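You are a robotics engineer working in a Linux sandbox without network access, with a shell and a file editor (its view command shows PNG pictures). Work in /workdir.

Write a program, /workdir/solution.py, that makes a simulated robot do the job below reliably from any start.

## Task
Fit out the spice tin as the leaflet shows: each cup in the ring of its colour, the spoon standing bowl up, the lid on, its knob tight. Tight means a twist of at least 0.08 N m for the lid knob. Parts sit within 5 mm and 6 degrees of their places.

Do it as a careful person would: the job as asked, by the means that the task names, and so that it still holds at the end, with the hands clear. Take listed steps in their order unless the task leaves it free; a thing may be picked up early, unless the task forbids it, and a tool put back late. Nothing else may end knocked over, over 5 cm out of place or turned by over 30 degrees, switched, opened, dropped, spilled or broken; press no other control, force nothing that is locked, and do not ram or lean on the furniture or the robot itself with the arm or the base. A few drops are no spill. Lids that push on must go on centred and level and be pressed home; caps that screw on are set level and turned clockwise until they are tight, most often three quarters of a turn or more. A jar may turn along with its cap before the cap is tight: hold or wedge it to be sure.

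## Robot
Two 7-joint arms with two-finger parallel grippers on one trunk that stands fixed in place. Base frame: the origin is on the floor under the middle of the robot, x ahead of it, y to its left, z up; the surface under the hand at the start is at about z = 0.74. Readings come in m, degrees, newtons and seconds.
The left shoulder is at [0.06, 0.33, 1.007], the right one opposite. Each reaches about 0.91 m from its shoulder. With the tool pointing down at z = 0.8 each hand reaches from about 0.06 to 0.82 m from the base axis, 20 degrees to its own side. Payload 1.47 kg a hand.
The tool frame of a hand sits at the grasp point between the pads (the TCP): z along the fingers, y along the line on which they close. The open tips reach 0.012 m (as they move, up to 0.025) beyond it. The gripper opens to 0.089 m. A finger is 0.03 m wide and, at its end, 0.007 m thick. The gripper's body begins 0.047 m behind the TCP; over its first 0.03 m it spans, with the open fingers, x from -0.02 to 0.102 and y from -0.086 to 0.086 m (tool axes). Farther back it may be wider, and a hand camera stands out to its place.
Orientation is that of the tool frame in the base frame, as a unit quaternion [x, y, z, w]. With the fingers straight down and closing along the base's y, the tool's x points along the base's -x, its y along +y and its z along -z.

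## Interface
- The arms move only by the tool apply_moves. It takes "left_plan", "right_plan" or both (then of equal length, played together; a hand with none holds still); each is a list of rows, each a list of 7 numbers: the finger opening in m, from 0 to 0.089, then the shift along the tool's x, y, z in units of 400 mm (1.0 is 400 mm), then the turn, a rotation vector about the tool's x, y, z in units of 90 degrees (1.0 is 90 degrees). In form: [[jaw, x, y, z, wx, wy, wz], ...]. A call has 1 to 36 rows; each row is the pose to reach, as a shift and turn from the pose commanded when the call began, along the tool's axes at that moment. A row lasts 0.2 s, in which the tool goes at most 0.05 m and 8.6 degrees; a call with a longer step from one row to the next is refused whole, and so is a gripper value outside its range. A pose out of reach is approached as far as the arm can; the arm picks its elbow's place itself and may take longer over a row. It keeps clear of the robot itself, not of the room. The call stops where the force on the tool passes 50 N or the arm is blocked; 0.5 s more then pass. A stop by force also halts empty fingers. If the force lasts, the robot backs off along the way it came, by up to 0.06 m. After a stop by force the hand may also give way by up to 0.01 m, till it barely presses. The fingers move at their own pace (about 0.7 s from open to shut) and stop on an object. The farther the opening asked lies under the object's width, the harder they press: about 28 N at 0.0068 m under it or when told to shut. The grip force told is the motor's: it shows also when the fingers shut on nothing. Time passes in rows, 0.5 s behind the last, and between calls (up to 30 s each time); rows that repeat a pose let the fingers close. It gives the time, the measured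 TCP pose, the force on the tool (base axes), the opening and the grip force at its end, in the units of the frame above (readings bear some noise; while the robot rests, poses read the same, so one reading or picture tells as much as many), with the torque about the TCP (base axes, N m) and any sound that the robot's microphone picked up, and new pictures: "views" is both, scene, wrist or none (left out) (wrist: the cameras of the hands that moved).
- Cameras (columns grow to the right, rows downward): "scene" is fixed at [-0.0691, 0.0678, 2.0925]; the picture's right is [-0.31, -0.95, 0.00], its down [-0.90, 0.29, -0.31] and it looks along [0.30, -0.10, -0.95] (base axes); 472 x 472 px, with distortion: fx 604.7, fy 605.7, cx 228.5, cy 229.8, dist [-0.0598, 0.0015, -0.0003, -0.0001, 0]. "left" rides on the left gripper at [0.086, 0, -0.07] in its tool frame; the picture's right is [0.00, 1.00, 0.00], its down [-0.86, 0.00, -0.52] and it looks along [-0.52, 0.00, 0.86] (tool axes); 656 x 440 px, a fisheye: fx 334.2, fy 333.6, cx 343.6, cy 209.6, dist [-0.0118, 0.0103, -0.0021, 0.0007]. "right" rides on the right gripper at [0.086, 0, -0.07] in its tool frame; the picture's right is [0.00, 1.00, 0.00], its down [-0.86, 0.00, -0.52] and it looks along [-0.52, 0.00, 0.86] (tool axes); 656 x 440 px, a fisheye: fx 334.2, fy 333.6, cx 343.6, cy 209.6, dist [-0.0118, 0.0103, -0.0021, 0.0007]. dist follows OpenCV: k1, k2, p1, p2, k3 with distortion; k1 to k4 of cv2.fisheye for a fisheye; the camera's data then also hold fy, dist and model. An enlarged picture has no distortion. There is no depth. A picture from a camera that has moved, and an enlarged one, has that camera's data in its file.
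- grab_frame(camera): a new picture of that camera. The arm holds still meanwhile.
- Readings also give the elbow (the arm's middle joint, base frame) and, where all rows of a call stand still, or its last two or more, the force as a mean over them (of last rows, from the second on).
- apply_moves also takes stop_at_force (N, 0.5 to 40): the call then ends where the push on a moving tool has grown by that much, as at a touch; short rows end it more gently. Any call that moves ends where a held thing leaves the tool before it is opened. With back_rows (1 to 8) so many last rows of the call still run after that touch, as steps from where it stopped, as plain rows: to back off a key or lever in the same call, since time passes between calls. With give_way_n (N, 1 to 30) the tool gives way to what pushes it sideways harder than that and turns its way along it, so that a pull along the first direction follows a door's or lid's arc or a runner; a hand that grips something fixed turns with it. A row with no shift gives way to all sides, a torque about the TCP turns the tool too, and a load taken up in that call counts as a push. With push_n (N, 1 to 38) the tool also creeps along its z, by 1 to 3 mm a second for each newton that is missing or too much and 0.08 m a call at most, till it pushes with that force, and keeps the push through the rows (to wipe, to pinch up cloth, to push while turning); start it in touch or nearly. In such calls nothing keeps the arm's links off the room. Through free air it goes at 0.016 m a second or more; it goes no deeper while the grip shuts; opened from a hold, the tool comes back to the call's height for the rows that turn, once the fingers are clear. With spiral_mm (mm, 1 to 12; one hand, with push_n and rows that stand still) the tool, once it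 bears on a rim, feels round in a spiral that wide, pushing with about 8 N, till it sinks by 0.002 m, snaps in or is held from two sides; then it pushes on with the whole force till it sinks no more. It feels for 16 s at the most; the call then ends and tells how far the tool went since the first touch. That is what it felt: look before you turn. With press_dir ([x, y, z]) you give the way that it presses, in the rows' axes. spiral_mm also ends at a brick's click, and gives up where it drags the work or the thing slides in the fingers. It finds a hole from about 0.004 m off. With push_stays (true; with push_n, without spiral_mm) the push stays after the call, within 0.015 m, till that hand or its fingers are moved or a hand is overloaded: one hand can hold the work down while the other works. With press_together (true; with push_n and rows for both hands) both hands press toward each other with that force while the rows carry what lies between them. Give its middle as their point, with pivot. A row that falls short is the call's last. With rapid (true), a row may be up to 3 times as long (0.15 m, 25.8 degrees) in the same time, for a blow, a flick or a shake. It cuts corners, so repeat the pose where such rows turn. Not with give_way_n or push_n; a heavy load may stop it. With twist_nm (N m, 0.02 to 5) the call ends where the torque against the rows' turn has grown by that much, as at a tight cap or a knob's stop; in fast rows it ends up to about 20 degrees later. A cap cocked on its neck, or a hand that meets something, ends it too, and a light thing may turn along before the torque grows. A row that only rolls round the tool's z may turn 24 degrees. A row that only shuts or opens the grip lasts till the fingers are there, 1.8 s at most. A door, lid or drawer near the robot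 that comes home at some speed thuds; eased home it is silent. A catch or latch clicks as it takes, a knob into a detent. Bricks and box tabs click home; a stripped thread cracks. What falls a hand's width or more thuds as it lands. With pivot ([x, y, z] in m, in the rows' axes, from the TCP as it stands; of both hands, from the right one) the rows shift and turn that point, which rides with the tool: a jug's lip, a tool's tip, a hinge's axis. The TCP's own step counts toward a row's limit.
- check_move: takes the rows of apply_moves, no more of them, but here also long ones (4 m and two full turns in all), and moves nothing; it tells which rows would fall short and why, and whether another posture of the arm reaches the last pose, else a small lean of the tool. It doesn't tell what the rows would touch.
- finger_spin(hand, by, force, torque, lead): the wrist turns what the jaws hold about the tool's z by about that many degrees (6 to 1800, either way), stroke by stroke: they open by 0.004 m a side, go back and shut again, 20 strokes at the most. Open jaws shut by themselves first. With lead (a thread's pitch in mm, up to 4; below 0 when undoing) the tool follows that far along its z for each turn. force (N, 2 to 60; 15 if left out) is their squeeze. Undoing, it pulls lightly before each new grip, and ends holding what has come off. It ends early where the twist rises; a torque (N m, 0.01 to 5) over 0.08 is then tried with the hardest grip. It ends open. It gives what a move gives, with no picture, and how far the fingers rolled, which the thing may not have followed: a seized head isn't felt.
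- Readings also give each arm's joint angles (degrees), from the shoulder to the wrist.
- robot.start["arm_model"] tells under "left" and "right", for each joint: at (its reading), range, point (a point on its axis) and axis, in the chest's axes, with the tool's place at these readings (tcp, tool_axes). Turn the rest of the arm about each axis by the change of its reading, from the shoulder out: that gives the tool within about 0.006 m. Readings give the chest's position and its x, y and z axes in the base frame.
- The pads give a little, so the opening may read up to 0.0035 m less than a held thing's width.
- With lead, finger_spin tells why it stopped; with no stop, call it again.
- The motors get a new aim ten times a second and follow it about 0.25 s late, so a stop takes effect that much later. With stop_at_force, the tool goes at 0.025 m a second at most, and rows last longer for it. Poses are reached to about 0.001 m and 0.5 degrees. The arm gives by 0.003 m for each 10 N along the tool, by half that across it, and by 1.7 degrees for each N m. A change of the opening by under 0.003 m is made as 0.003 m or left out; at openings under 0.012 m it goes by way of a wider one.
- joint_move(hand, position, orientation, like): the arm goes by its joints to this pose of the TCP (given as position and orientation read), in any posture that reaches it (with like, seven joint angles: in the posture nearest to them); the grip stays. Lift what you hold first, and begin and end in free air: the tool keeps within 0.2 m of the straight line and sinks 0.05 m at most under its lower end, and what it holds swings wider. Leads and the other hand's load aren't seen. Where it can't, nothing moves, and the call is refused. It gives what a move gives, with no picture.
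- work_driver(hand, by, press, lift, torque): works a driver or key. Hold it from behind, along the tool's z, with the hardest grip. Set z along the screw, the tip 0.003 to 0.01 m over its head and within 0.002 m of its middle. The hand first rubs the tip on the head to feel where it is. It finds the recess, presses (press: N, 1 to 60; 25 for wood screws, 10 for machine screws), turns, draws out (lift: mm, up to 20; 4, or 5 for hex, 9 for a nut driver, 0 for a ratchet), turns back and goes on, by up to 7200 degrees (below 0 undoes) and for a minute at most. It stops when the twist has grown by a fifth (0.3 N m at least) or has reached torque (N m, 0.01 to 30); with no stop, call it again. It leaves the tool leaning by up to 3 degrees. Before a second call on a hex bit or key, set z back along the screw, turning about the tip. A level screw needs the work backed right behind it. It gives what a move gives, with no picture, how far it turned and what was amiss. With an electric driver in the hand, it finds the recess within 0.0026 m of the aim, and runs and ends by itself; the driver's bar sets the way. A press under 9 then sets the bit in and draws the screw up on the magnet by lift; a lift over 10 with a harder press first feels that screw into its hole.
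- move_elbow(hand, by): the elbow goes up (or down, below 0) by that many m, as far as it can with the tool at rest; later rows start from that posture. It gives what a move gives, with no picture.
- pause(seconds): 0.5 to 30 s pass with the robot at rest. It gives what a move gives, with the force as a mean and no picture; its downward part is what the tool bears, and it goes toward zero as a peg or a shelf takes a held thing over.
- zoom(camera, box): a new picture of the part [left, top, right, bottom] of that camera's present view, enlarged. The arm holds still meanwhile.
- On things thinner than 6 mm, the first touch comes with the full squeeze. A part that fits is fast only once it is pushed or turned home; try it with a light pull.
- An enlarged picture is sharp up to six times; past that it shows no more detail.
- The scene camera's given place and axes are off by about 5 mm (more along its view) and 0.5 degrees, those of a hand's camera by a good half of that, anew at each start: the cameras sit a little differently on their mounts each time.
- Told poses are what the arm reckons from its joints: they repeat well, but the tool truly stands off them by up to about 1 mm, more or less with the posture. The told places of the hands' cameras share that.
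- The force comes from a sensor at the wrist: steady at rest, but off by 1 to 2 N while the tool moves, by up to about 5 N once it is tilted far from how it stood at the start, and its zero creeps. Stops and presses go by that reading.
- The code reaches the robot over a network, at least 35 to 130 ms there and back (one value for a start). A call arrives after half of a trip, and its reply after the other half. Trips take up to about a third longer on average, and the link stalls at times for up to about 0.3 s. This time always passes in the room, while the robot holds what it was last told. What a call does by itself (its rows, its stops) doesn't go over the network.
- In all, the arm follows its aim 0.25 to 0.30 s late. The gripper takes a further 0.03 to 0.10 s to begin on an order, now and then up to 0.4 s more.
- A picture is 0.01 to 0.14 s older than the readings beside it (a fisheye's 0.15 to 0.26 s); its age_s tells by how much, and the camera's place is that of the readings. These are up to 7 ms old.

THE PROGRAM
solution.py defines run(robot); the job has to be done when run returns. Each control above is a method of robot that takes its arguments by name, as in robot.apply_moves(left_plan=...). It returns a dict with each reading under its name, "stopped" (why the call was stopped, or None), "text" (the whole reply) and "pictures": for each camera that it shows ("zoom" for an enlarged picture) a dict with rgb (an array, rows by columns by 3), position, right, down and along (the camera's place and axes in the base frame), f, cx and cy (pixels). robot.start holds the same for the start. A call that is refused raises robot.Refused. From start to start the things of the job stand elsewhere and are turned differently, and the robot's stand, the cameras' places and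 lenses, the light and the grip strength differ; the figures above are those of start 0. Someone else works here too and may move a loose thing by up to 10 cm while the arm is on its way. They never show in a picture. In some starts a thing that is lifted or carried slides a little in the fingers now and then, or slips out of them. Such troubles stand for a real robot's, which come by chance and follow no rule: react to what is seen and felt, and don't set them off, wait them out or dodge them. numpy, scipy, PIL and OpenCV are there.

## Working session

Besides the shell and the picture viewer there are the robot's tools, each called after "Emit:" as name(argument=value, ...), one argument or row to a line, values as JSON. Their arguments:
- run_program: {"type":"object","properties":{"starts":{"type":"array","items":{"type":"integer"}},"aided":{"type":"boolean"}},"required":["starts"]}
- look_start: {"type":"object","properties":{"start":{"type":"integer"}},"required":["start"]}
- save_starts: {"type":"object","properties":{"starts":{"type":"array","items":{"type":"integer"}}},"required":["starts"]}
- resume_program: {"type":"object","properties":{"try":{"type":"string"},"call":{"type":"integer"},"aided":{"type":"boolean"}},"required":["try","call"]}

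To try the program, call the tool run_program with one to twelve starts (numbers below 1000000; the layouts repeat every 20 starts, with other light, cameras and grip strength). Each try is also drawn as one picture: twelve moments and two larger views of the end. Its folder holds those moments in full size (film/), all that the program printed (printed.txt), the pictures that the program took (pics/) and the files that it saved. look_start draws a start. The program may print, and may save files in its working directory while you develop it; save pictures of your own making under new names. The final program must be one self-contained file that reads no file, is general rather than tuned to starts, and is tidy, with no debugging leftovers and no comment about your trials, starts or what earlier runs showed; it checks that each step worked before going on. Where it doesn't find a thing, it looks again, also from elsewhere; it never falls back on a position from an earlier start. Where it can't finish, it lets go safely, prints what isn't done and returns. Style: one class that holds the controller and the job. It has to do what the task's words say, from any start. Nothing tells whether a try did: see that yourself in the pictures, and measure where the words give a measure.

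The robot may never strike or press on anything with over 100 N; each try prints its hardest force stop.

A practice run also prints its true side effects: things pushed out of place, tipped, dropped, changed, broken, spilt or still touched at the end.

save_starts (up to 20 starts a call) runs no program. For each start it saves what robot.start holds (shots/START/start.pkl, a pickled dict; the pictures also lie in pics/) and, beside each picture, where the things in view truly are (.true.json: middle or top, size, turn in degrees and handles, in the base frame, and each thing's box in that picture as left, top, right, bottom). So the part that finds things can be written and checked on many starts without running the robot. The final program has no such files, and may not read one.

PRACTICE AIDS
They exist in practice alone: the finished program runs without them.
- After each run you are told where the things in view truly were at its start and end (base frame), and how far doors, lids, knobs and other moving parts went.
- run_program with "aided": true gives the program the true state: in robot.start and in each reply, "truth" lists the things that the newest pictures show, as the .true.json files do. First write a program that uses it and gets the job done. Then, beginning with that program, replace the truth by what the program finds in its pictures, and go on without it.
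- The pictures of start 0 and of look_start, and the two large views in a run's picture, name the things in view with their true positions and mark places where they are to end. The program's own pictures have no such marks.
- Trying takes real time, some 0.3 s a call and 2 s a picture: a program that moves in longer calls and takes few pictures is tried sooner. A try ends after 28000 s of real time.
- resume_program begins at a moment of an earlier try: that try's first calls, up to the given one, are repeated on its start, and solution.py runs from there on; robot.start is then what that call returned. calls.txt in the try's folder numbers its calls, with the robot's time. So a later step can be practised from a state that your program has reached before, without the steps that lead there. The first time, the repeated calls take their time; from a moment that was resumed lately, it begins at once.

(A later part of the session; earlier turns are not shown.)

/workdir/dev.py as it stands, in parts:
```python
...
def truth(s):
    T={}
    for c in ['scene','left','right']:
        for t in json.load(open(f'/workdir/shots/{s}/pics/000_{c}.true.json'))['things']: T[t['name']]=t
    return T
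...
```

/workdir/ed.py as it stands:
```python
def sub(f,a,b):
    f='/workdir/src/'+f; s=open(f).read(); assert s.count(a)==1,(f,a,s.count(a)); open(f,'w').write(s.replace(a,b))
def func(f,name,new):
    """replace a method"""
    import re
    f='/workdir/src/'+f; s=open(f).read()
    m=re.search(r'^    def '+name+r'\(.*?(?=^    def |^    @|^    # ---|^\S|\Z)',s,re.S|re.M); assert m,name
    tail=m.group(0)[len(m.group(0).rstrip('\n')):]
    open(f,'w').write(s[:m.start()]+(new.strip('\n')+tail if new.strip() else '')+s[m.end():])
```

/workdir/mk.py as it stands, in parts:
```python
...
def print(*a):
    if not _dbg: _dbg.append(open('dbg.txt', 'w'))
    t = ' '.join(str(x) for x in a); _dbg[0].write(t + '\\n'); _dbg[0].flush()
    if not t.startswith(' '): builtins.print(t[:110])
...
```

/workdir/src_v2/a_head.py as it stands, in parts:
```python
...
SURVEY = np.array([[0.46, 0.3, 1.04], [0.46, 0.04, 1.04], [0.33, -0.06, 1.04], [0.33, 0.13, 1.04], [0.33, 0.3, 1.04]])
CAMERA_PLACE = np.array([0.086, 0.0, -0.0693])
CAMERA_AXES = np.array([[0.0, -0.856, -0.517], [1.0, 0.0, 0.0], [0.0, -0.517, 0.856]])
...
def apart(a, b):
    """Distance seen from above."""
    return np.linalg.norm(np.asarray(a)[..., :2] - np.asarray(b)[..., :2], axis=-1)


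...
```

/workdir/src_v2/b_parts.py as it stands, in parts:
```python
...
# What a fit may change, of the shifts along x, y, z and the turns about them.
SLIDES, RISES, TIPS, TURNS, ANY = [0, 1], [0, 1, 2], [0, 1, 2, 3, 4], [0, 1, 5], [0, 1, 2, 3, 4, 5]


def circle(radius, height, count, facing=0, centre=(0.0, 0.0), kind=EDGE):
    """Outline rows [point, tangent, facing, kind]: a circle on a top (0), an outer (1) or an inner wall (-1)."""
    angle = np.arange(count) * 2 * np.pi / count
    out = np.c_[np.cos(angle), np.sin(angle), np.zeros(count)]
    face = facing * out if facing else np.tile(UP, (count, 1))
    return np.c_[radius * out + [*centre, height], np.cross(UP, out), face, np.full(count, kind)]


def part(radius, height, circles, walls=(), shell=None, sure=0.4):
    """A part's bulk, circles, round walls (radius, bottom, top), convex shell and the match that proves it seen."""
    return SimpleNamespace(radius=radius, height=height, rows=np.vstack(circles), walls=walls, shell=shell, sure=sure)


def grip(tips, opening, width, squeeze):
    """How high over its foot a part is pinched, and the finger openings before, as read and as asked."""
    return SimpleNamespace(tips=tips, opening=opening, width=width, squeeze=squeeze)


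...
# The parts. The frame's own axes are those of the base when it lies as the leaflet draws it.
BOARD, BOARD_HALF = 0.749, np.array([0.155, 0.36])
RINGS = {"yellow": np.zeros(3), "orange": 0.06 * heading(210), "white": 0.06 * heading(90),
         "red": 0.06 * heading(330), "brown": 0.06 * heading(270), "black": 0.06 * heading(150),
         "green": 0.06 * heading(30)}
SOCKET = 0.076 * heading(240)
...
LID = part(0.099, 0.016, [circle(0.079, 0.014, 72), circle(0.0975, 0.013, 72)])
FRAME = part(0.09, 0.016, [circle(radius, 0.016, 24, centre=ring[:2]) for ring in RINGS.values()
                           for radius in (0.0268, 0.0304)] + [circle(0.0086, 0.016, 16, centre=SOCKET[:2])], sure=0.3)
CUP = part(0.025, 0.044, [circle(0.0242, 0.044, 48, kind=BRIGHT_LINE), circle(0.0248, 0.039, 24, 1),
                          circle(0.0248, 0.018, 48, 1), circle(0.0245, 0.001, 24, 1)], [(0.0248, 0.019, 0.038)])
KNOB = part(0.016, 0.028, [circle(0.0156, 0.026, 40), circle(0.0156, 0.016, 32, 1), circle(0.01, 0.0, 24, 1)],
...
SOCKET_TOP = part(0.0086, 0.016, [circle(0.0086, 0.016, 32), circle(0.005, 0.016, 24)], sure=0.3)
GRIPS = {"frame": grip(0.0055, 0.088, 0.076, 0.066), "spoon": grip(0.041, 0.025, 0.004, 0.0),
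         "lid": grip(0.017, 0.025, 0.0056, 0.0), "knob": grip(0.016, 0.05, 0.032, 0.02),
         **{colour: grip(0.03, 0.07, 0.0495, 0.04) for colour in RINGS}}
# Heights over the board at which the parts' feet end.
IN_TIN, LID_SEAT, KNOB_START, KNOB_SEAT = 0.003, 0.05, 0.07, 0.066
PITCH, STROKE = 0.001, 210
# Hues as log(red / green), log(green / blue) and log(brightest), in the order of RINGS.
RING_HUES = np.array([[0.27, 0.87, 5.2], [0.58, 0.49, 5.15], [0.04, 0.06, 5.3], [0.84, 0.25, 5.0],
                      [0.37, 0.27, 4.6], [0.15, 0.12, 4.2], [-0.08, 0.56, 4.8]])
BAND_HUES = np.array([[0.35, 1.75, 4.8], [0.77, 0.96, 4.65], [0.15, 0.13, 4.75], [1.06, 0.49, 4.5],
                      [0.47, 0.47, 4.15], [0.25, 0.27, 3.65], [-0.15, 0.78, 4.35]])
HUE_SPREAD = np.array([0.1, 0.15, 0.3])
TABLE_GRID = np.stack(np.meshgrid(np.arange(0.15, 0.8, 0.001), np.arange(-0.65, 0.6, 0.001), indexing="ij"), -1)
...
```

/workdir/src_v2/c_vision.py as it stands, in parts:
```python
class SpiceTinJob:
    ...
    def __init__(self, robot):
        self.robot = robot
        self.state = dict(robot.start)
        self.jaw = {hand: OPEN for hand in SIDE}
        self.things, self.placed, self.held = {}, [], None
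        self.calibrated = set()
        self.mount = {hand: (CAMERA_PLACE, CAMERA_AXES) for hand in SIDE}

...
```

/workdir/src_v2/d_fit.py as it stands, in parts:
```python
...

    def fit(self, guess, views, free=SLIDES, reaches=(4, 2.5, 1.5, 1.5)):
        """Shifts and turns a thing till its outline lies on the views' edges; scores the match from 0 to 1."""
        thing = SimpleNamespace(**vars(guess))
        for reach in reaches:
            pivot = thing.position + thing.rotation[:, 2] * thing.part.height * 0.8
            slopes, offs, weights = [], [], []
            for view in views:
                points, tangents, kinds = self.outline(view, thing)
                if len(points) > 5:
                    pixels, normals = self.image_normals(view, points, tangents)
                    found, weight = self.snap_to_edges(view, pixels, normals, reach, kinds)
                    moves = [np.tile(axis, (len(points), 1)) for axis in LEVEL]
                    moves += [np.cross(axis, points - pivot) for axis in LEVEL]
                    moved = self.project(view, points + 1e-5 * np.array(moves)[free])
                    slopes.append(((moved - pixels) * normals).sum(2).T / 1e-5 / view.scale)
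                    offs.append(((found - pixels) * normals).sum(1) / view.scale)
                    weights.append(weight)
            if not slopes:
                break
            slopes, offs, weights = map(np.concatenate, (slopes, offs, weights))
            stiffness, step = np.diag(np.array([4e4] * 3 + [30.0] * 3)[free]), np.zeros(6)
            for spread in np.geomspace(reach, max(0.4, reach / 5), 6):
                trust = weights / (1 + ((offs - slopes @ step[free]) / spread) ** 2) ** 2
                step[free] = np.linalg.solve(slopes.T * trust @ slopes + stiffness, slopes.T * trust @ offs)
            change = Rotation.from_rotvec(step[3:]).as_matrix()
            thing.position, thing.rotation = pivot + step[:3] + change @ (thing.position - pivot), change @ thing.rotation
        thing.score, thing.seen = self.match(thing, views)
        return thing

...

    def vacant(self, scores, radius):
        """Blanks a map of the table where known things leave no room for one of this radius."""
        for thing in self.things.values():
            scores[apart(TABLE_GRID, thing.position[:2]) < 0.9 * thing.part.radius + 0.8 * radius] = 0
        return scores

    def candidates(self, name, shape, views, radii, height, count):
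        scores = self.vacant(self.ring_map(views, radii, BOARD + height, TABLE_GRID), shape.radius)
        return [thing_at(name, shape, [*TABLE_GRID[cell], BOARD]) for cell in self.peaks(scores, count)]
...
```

View /workdir/start0/pics/000_scene.png

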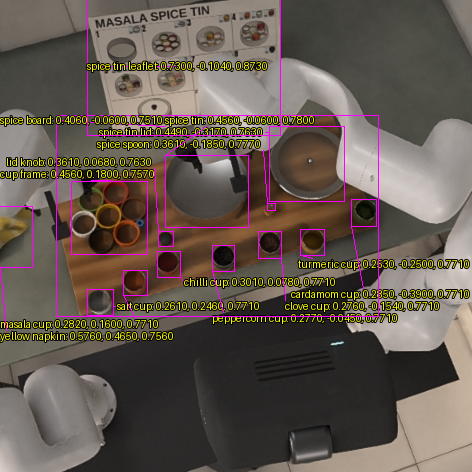

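```bash
cd /workdir && for f in runs/019_start2*; do echo "== $f"; grep -B2 -A1 "knob short" $f/dbg.txt | cut -c1-110 | grep -v lower; done | head -60; grep -h "short" runs/019_start2*/dbg.txt | awk '{printf "%s %.4f; ", $1,$3}' | fold -w 200; echo; tail -22 runs/019_start212/dbg.txt | cut -c1-170; cat tl.py t13.py | head -60
```

```text
== runs/019_start212
   fit knob 359s [-0.2 -0.4 -1. ] tilt 0.2 score 0.35 seen 0.44
   knob short -0.0005002433410099538 [-0.7, 0.4, 0.0]
   stroke 209 [0.6068, -0.01, 0.8582] [-6.6, 3.4, 10.8] [-0.12, -0.06, 0.01] None
== runs/019_start213
   fit knob 404s [-0.1 -0.1 -0.1] tilt 0.0 score 0.38 seen 0.44
   knob short -0.00029998331108738174 [-0.6, 0.5, 0.0]
   stroke 210 [0.5565, 0.0398, 0.8596] [-3.1, 2.1, 10.0] [0.1, 0.16, 0.01] None
== runs/019_start214
   fit knob 397s [ 0.2 -0.3  0.2] tilt 0.6 score 0.44 seen 0.46
   knob short -0.0006969038394081251 [-0.7, -0.4, 0.5]
   stroke 210 [0.5578, -0.0596, 0.8586] [-6.0, -2.1, 10.7] [-0.12, 0.11, 0.01] None
== runs/019_start215
== runs/019_start216
   fit knob 379s [-0.1 -0.1  0.4] tilt 0.4 score 0.37 seen 0.44
   knob short -0.0015006902604854933 [0.1, 0.2, 0.8]
   stroke 210 [0.4564, -0.0113, 0.8574] [-2.4, 2.1, 10.4] [0.06, 0.2, 0.02] None
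== runs/019_start217
   knob short -0.0011999246567003796 [-0.6, -0.2, 0.2]
   stroke 210 [0.558, -0.061, 0.8579] [-3.5, -4.1, 10.3] [-0.05, 0.14, -0.01] None
== runs/019_start218
   fit knob 342s [ 0.1  0.2 -0.1] tilt 0.2 score 0.47 seen 0.47
   knob short -0.00029887817719020937 [-0.5, -0.3, 0.6]
   stroke 210 [0.5074, -0.1089, 0.8594] [-2.5, -3.2, 8.3] [-0.07, 0.11, 0.03] None
== runs/019_start219
   fit knob 343s [-0.1  0.  -0.1] tilt 0.5 score 0.29 seen 0.43
   knob short -0.000600873856974049 [0.2, 0.6, 0.2]
   stroke 210 [0.5576, -0.1588, 0.859] [-4.0, -1.1, 9.1] [-0.12, 0.2, 0.01] None
== runs/019_start220
   fit knob 362s [-0.7  0.7  1.3] tilt 0.3 score 0.42 seen 0.44
   knob short -0.00029897399303058236 [0.0, -0.9, 0.3]
   stroke 210 [0.4566, -0.0581, 0.8585] [-2.9, -3.4, 9.9] [-0.08, 0.15, 0.0] None
== runs/019_start221
   fit knob 478s [ 0.2 -0.5 -0.1] tilt 0.4 score 0.42 seen 0.44
   knob short -0.00040069234233230944 [0.2, -0.3, 0.5]
   stroke 210 [0.5573, -0.1605, 0.8582] [-2.2, -4.4, 11.8] [0.01, 0.2, 0.0] None
== runs/019_start222
== runs/019_start223
   fit knob 382s [-0.8  1.   0.9] tilt 0.4 score 0.37 seen 0.46
   knob short -0.00039801504483871764 [-0.5, 0.3, 0.5]
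   stroke 209 [0.4578, -0.1094, 0.859] [-4.8, -2.0, 10.3] [-0.1, 0.1, 0.01] None
frame 0.0001; cup 0.0011; cup -0.0005; cup 0.0015; cup 0.0012; cup -0.0011; cup -0.0014; cup -0.0003; spoon -0.0038; lid 0.0001; knob -0.0005; frame -0.0003; cup -0.0002; cup 0.0003; cup 0.0007; cup -
0.0012; cup -0.0012; cup -0.0001; cup 0.0017; spoon -0.0041; lid 0.0002; knob -0.0003; frame 0.0003; cup 0.0002; cup 0.0010; cup 0.0016; cup 0.0018; cup -0.0011; cup 0.0010; cup -0.0003; spoon -0.0039
; lid 0.0017; knob -0.0007; frame -0.0002; cup 0.0026; frame 0.0003; cup 0.0001; cup -0.0006; cup 0.0021; cup 0.0016; cup -0.0011; cup -0.0010; cup 0.0012; spoon -0.0040; lid 0.0001; knob -0.0015; fra
me 0.0007; cup -0.0004; cup -0.0006; cup 0.0015; cup -0.0015; cup -0.0012; cup -0.0012; cup -0.0013; spoon -0.0031; lid 0.0001; knob -0.0012; frame 0.0001; cup 0.0002; cup 0.0006; cup 0.0012; cup 0.00
14; cup -0.0012; cup -0.0008; cup -0.0001; spoon -0.0043; lid 0.0002; knob -0.0003; frame 0.0003; cup 0.0006; cup 0.0001; cup -0.0006; cup -0.0004; cup -0.0006; cup -0.0003; cup 0.0000; spoon -0.0039;
 lid 0.0004; knob -0.0006; frame -0.0002; cup 0.0008; cup 0.0008; cup 0.0009; cup -0.0009; cup -0.0005; cup -0.0009; cup -0.0002; spoon -0.0035; lid 0.0005; knob -0.0003; frame 0.0002; cup 0.0000; cup
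 0.0008; cup 0.0013; cup -0.0006; cup 0.0058; cup -0.0012; cup -0.0014; cup 0.0000; spoon -0.0036; lid 0.0002; knob -0.0004; frame 0.0005; cup 0.0001; cup -0.0001; cup 0.0005; cup -0.0012; cup -0.0003
; cup -0.0003; cup -0.0003; spoon -0.0035; lid 0.0003; knob -0.0004; 
   fit knob 345s [ 0.4 -0.5  0. ] tilt 0.0 score 0.56 seen 0.68
   fit knob 346s [-0.  -0.1  0. ] tilt 0.0 score 0.50 seen 0.69
   fit knob 348s [0.4 0.1 0. ] tilt 0.0 score 0.53 seen 0.71
   fit lid 359s [-1.   0.4  0. ] tilt 0.0 score 0.80 seen 0.82
   fit knob 359s [-0.2 -0.4 -1. ] tilt 0.2 score 0.35 seen 0.44
   lower -0.0005 True
   knob short -0.0005002433410099538 [-0.7, 0.4, 0.0]
   stroke 209 [0.6068, -0.01, 0.8582] [-6.6, 3.4, 10.8] [-0.12, -0.06, 0.01] None
   stroke 420 [0.6069, -0.01, 0.8582] [-2.4, 1.2, 9.6] [0.14, 0.19, 0.03] None
   stroke 630 [0.6066, -0.0105, 0.8575] [-2.4, 1.3, 10.1] [0.12, 0.18, 0.01] None
   stroke 840 [0.6072, -0.0106, 0.8562] [-3.2, 2.3, 10.3] [0.02, 0.09, 0.02] None
   stroke 1050 [0.6067, -0.0105, 0.8568] [-3.8, 1.4, 10.3] [-0.06, -0.03, 0.02] None
   stroke 1261 [0.6073, -0.0102, 0.8562] [-6.4, 3.7, 12.2] [0.08, 0.17, 0.02] None
   stroke 1422 [0.6071, -0.0098, 0.8554] [-1.0, -0.2, -0.1] [-0.01, -0.08, -0.02] stopped in row 18 (left hand): the torque grew by the amount asked; the commanded pose i
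   twist 0.09 [-4.8, 4.3, 14.6]
   twist 0.11 [-3.7, 3.9, 13.3]
   twist 0.13 [-4.5, 3.7, 13.5]
   twist 0.13 [-6.0, 3.3, 14.8]
   twist 0.11 [-4.1, 3.8, 13.2]
   twist 0.25 [-5.2, 3.5, 13.3]
   fit knob 476s [ 0.5 -0.7 -2. ] tilt 0.0 score 0.43 seen 0.69
The spice tin is fitted out.
"""timeline: tl.py run t0 t1 [names]"""
from dev import *
from scipy.spatial.transform import Rotation
exec(open('src/a_head.py').read())
run,t0,t1=sys.argv[1],float(sys.argv[2]),float(sys.argv[3]); names=sys.argv[4:]
log=load_log('runs/'+run); last={}; clock=0
for i,(n,k,o) in enumerate(log):
    if not isinstance(o,dict):
        if t0<=clock<=t1: print(i,n,o[:150])
        continue
    clock=o.get('clock',clock)
    show=t0<=clock<=t1
    if show and n=='apply_moves':
        h='left' if 'left_plan' in k else 'right'
        y,l=yaw_and_lean(Rotation.from_quat(o[h+'_orientation']).as_matrix())
        print(i,f'{clock:.1f}',h[0],len(k[h+'_plan']),{a:b for a,b in k.items() if 'plan' not in a} or '',o[h+'_position'],f'yaw {wrap(y):.0f} lean',np.degrees(l[:2]).round(),'F',o[h+'_ft_force'],'gap',o[h+'_finger_gap'],'g',o[h+'_gripper_force'],(o['stopped'] or '')[:70],o.get('sound',''))
    elif show: print(i,n,k.get('camera',''),o['text'][:90] if n=='check_move' else '')
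    for t in o.get('truth',[]):
        key=(tuple(t['centre']),t.get('tilt'),t.get('yaw')) if 'centre' in t else None
        if key and t['name'] in last and last[t['name']]!=key and show and (not names or any(x in t['name'] for x in names)):
            if np.linalg.norm(np.subtract(key[0],last[t['name']][0]))>0.0012 or abs((key[1] or 0)-(last[t['name']][1] or 0))>1: print('        ->',t['name'],*key)
        last[t['name']]=key
from dev import *
from scipy.spatial.transform import Rotation
import pickle
def raw(folder):
    out=[]
    with open(folder+'/log.pkl','rb') as f:
        while True:
            try: out.append(pickle.load(f))
            except EOFError: return out
for run in sys.argv[1:]:
    log=raw(run); T={}; held=None; out=[]
    for i,(n,k,o) in enumerate(log):
        if not isinstance(o,dict): continue
        fresh={t['name']:t for t in o.get('truth',[]) if 'centre' in t}; T.update(fresh)
        if n!='apply_moves': continue
        h='left' if 'left_plan' in k else 'right'
        p=np.array(o[h+'_position']); R=Rotation.from_quat(o[h+'_orientation']).as_matrix(); g=o[h+'_gripper_force']
        if g>8 and not held:
            name=min((x for x in T if x not in('spice tin','spice board')),key=lambda x:np.linalg.norm(np.array(T[x]['centre'])[:2]-p[:2])+(.05 if x=='cup frame' and o[h+'_finger_gap']<.06 else 0)+(.01 if 'cup' in x and x!='cup frame' and o[h+'_finger_gap']<.04 else 0)+(.01 if 'tin lid' in x and o[h+'_finger_gap']>.02 else 0))
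            held=dict(name=name,off=(np.array(T[name]['centre'])-p)@R,gap=o[h+'_finger_gap'],g=g,mx=np.zeros(3),i=i,h=h,tilt=0,t0=T[name]['tilt'])
        elif held and g>8 and held['name'] in fresh and not k.get('push_n') and not k.get('stop_at_force'):
            d=(np.array(fresh[held['name']]['centre'])-p)@R-held['off']
            if np.linalg.norm(d)>np.linalg.norm(held['mx']): held['mx']=d
            held['tilt']=max(held['tilt'],abs(fresh[held['name']]['tilt']-held['t0']))
        elif held and g<=8:
            lost='left the tool' in (o['stopped'] or '')
            if 'knob' in held['name'] and out and 'knob' in out[-1] and not lost and np.linalg.norm(held['mx'])<.002: pass
            else: out.append(f"{held['name'].split()[0] if 'cup' in held['name'] else held['name'].split()[-1]}/{held['h'][0]} {held['gap']*1000:.1f} {held['g']:.0f}N"+(f" SLID{(held['mx']*1000).round()} t{held['tilt']} @{held['i']}" if np.linalg.norm(held['mx'])>.002 else '')+(' LOST' if lost else ''))
            held=None
    print(run[-3:],'; '.join(out))
```

```bash
cd /workdir && cat > t25.py <<'EOF'
from dev import *
for s in range(20):
    T=truth(s); b=np.array(T['spice board'].get('centre',T['spice board'].get('top')))
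    o=[f"{n} {np.round(t.get('centre',t.get('top')),2)} h{t['size'][2]:.2f}" for n,t in T.items() if not any(k in n for k in('cup','spice','knob'))]
    r={k:(np.array(T[n]['centre'])-b)[:2].round(2) for k,n in(('knob','lid knob'),('lid','spice tin lid'),('frame','cup frame'),('spoon','spice spoon')) if n in T}
    print(s,b[:2].round(2),' '.join(f'{k}{v}' for k,v in r.items()),o)
EOF
python3 t25.py
```

```text
Traceback (most recent call last):
  File "/workdir/t25.py", line 4, in <module>
    o=[f"{n} {np.round(t.get('centre',t.get('top')),2)} h{t['size'][2]:.2f}" for n,t in T.items() if not any(k in n for k in('cup','spice','knob'))]
                                                          ~^^^^^^^^
KeyError: 'size'
```

```bash
cd /workdir && python3 - <<'EOF'
from dev import *
T=truth(0); print(T['spice spoon'],T['yellow napkin'])
for s in range(20):
    T=truth(s); b=np.array(T['spice board'].get('centre',T['spice board'].get('top')))
    o=[f"{n} {np.round(t.get('centre',t.get('top')),2)}" for n,t in T.items() if not any(k in n for k in('cup','spice','knob'))]
    r={k:(np.array(T[n]['centre'])-b)[:2].round(2) for k,n in(('knob','lid knob'),('lid','spice tin lid'),('frame','cup frame'),('spoon','spice spoon')) if n in T}
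    print(s,b[:2].round(2),' '.join(f'{k}{v}' for k,v in r.items()),o)
EOF
```

```text
{'name': 'spice spoon', 'centre': [0.361, -0.185, 0.777], 'size': [0.018, 0.006, 0.056], 'yaw': -90.0, 'tilt': 0, 'foot_top_z': [0.749, 0.805], 'box': [235, 87, 254, 98]} {'name': 'yellow napkin', 'centre': [0.576, 0.465, 0.756], 'corners': [[0.49, 0.376, 0.744], [0.583, 0.336, 0.741], [0.658, 0.529, 0.763], [0.444, 0.572, 0.741]], 'top_z': 0.798, 'own_corners': [[0.617, 0.5, 0.741], [0.66, 0.397, 0.75], [0.583, 0.336, 0.741], [0.444, 0.572, 0.741]], 'lies_open': 0.34, 'box': [574, 146, 675, 280]}
0 [ 0.41 -0.06] knob[-0.05  0.13] lid[ 0.04 -0.26] frame[0.05 0.24] spoon[-0.05 -0.12] ['yellow napkin [0.58 0.46 0.76]']
1 [ 0.51 -0.16] knob[-0.04  0.13] lid[ 0.05 -0.25] frame[0.05 0.24] spoon[-0.04 -0.12] ['yellow napkin [0.68 0.36 0.76]']
2 [ 0.51 -0.16] knob[-0.04  0.13] lid[ 0.05 -0.25] frame[0.05 0.24] spoon[-0.04 -0.12] []
3 [ 0.41 -0.11] knob[-0.05  0.13] lid[ 0.05 -0.24] frame[0.06 0.27] spoon[-0.05 -0.12] ['yellow napkin [0.58 0.42 0.76]']
4 [ 0.41 -0.01] knob[-0.05  0.13] lid[ 0.05 -0.24] frame[0.05 0.24] spoon[-0.05 -0.12] ['yellow napkin [0.58 0.52 0.76]']
5 [ 0.41 -0.16] knob[-0.09  0.14] lid[ 0.05 -0.25] frame[0.05 0.24] spoon[-0.05 -0.12] ['yellow napkin [0.58 0.36 0.76]']
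6 [ 0.41 -0.01] knob[-0.12  0.32] lid[ 0.05 -0.24] frame[0.05 0.24] spoon[-0.05 -0.12] ['yellow napkin [0.58 0.52 0.76]']
7 [ 0.56 -0.11] knob[-0.05  0.13] lid[ 0.05 -0.24] frame[0.02 0.27] spoon[-0.05 -0.12] []
8 [ 0.46 -0.01] knob[-0.05  0.13] lid[ 0.05 -0.24] frame[0.05 0.24] spoon[-0.05 -0.12] ['yellow napkin [0.63 0.52 0.76]']
9 [ 0.46 -0.01] knob[-0.05  0.13] lid[ 0.05 -0.24] frame[0.05 0.24] spoon[-0.05 -0.12] ['yellow napkin [0.63 0.52 0.76]']
10 [ 0.51 -0.11] knob[-0.04  0.13] lid[ 0.05 -0.24] frame[0.05 0.26] spoon[-0.04 -0.12] []
11 [ 0.51 -0.06] knob[-0.04  0.13] lid[ 0.05 -0.24] frame[0.05 0.24] spoon[-0.04 -0.12] []
12 [ 0.56 -0.01] knob[-0.05  0.13] lid[ 0.05 -0.24] frame[0.05 0.24] spoon[-0.05 -0.12] ['yellow napkin [0.73 0.52 0.76]']
13 [0.51 0.04] knob[-0.04  0.13] lid[ 0.05 -0.27] frame[0.05 0.24] spoon[-0.04 -0.12] []
14 [ 0.51 -0.06] knob[-0.04  0.13] lid[ 0.05 -0.24] frame[0.05 0.24] spoon[-0.04 -0.12] []
15 [ 0.46 -0.11] knob[-0.08  0.19] lid[ 0.05 -0.24] frame[0.05 0.24] spoon[-0.05 -0.12] ['yellow napkin [0.63 0.42 0.76]']
16 [ 0.41 -0.01] knob[-0.15  0.35] lid[ 0.05 -0.24] frame[0.04 0.21] spoon[-0.05 -0.12] []
17 [ 0.51 -0.06] knob[-0.04  0.13] lid[ 0.05 -0.24] frame[0.05 0.24] spoon[-0.04 -0.12] []
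18 [ 0.46 -0.11] knob[-0.05  0.13] lid[ 0.05 -0.24] frame[0.05 0.24] spoon[-0.05 -0.12] ['yellow napkin [0.63 0.42 0.76]']
19 [ 0.51 -0.16] knob[-0.08  0.24] lid[ 0.05 -0.25] frame[0.06 0.22] spoon[-0.04 -0.12] []
```

```bash
cd /workdir && cat > p1.py <<'EOF'
from ed import *
sub('a_head.py','''CAMERA_PLACE =''','''SURVEY_SHIFTS = np.array([[0.0, 0.0, 0.0], [0.04, 0.07, -0.04], [-0.04, -0.04, -0.06], [0.08, 0.03, -0.02]])
CAMERA_PLACE =''')
sub('b_parts.py','''SLIDES, RISES, TIPS, TURNS, ANY = [0, 1], [0, 1, 2], [0, 1, 2, 3, 4], [0, 1, 5], [0, 1, 2, 3, 4, 5]
''','''SLIDES, RISES, TIPS, SPINS = [0, 1], [0, 1, 2], [0, 1, 2, 3, 4], [5]
# How many pixels from the outline a fit looks for edges, round by round.
NEAR, WIDE, ENLARGED = (4, 2.5, 1.5, 1.5), (6, 4, 2.5, 1.5, 1.5), (12, 8, 4, 2, 2)
''')
sub('b_parts.py','''def grip(tips, opening, width, squeeze):
    """How high over its foot a part is pinched, and the finger openings before, as read and as asked."""
    return SimpleNamespace(tips=tips, opening=opening, width=width, squeeze=squeeze)
''','''def grip(tips, opening, width, squeeze, release, play):
    """How high over its foot a part is pinched; the finger openings to come, as read, as asked and to leave;
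    and how early it may touch down in its place without standing on an edge."""
    return SimpleNamespace(tips=tips, opening=opening, width=width, squeeze=squeeze, release=release, play=play)
''')
sub('b_parts.py','BOARD, BOARD_HALF = 0.749, np.array([0.155, 0.36])','TABLE, BOARD = 0.74, 0.749')
sub('b_parts.py','''centre=SOCKET[:2])], sure=0.3)''','''centre=SOCKET[:2])], sure=0.25)''')
sub('b_parts.py','''circle(0.0245, 0.001, 24, 1)], [(0.0248, 0.019, 0.038)])''','''circle(0.0245, 0.001, 24, 1)], [(0.0248, 0.019, 0.038)],
           sure=0.35)''')
s=open('src/b_parts.py').read()
a=s.index('GRIPS = {'); b=s.index('# Heights over')
s=s[:a]+'''GRIPS = {"frame": grip(0.0035, 0.088, 0.076, 0.066, 0.085, 0.012),
         "spoon": grip(0.041, 0.025, 0.004, 0.0, 0.012, 0.003),
         "lid": grip(0.017, 0.025, 0.0056, 0.0, 0.025, 0.003),
         "knob": grip(0.01, 0.05, 0.032, 0.02, 0.05, 0.0025),
         **{colour: grip(0.03, 0.07, 0.0495, 0.04, 0.055, 0.01) for colour in RINGS}}
# Where a part is tried beside the aim, along the tool's axes, when it doesn't go in.
NUDGES = 0.0025 * np.array([[0, 0, 0], [0, 0, 0], [1, 0, 0], [-1, 0, 0], [0, 1, 0], [0, -1, 0]])
'''+s[b:]
s=s.replace('''IN_TIN, LID_SEAT, KNOB_START, KNOB_SEAT = 0.003, 0.05, 0.07, 0.066
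PITCH, STROKE = 0.001, 210
''','''IN_TIN, LID_SEAT, KNOB_START, KNOB_SEAT = 0.003, 0.05, 0.07, 0.066
# How far over the floor of its hole the spoon is held at the end of the way down.
SPOON_DROP = 0.0085
# The knob's thread in m a turn, a stroke of the wrist and the least turn to tightness in degrees, tight in N m.
PITCH, STROKE, LEAST_TURN, TIGHT = 0.001, 210, 1000, 0.14
ATTEMPTS = 8
''')
open('src/b_parts.py','w').write(s)

sub('c_vision.py','''        self.calibrated = set()
''','''        self.calibrated, self.surveys, self.board, self.screwed = set(), 0, None, 0.0
''')
sub('d_fit.py','free=SLIDES, reaches=(4, 2.5, 1.5, 1.5)):','free=SLIDES, reaches=WIDE):')
sub('d_fit.py','''            thing.position, thing.rotation = pivot + step[:3] + change @ (thing.position - pivot), change @ thing.rotation
''','''            thing.position = pivot + step[:3] + change @ (thing.position - pivot)
            thing.rotation = change @ thing.rotation
''')
func('d_fit.py','vacant','''
    def vacant(self, scores, radius):
        """Blanks a map of the table where known things leave no room for one of this radius."""
        for name, thing in self.things.items():
            if not (name == "tin" or name == "frame" and name in self.placed) or radius == LID.radius:
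                scores[apart(TABLE_GRID, thing.position[:2]) < 0.9 * thing.part.radius + 0.8 * radius] = 0
        return scores
''')
EOF
echo
```

```text
(no output)
```

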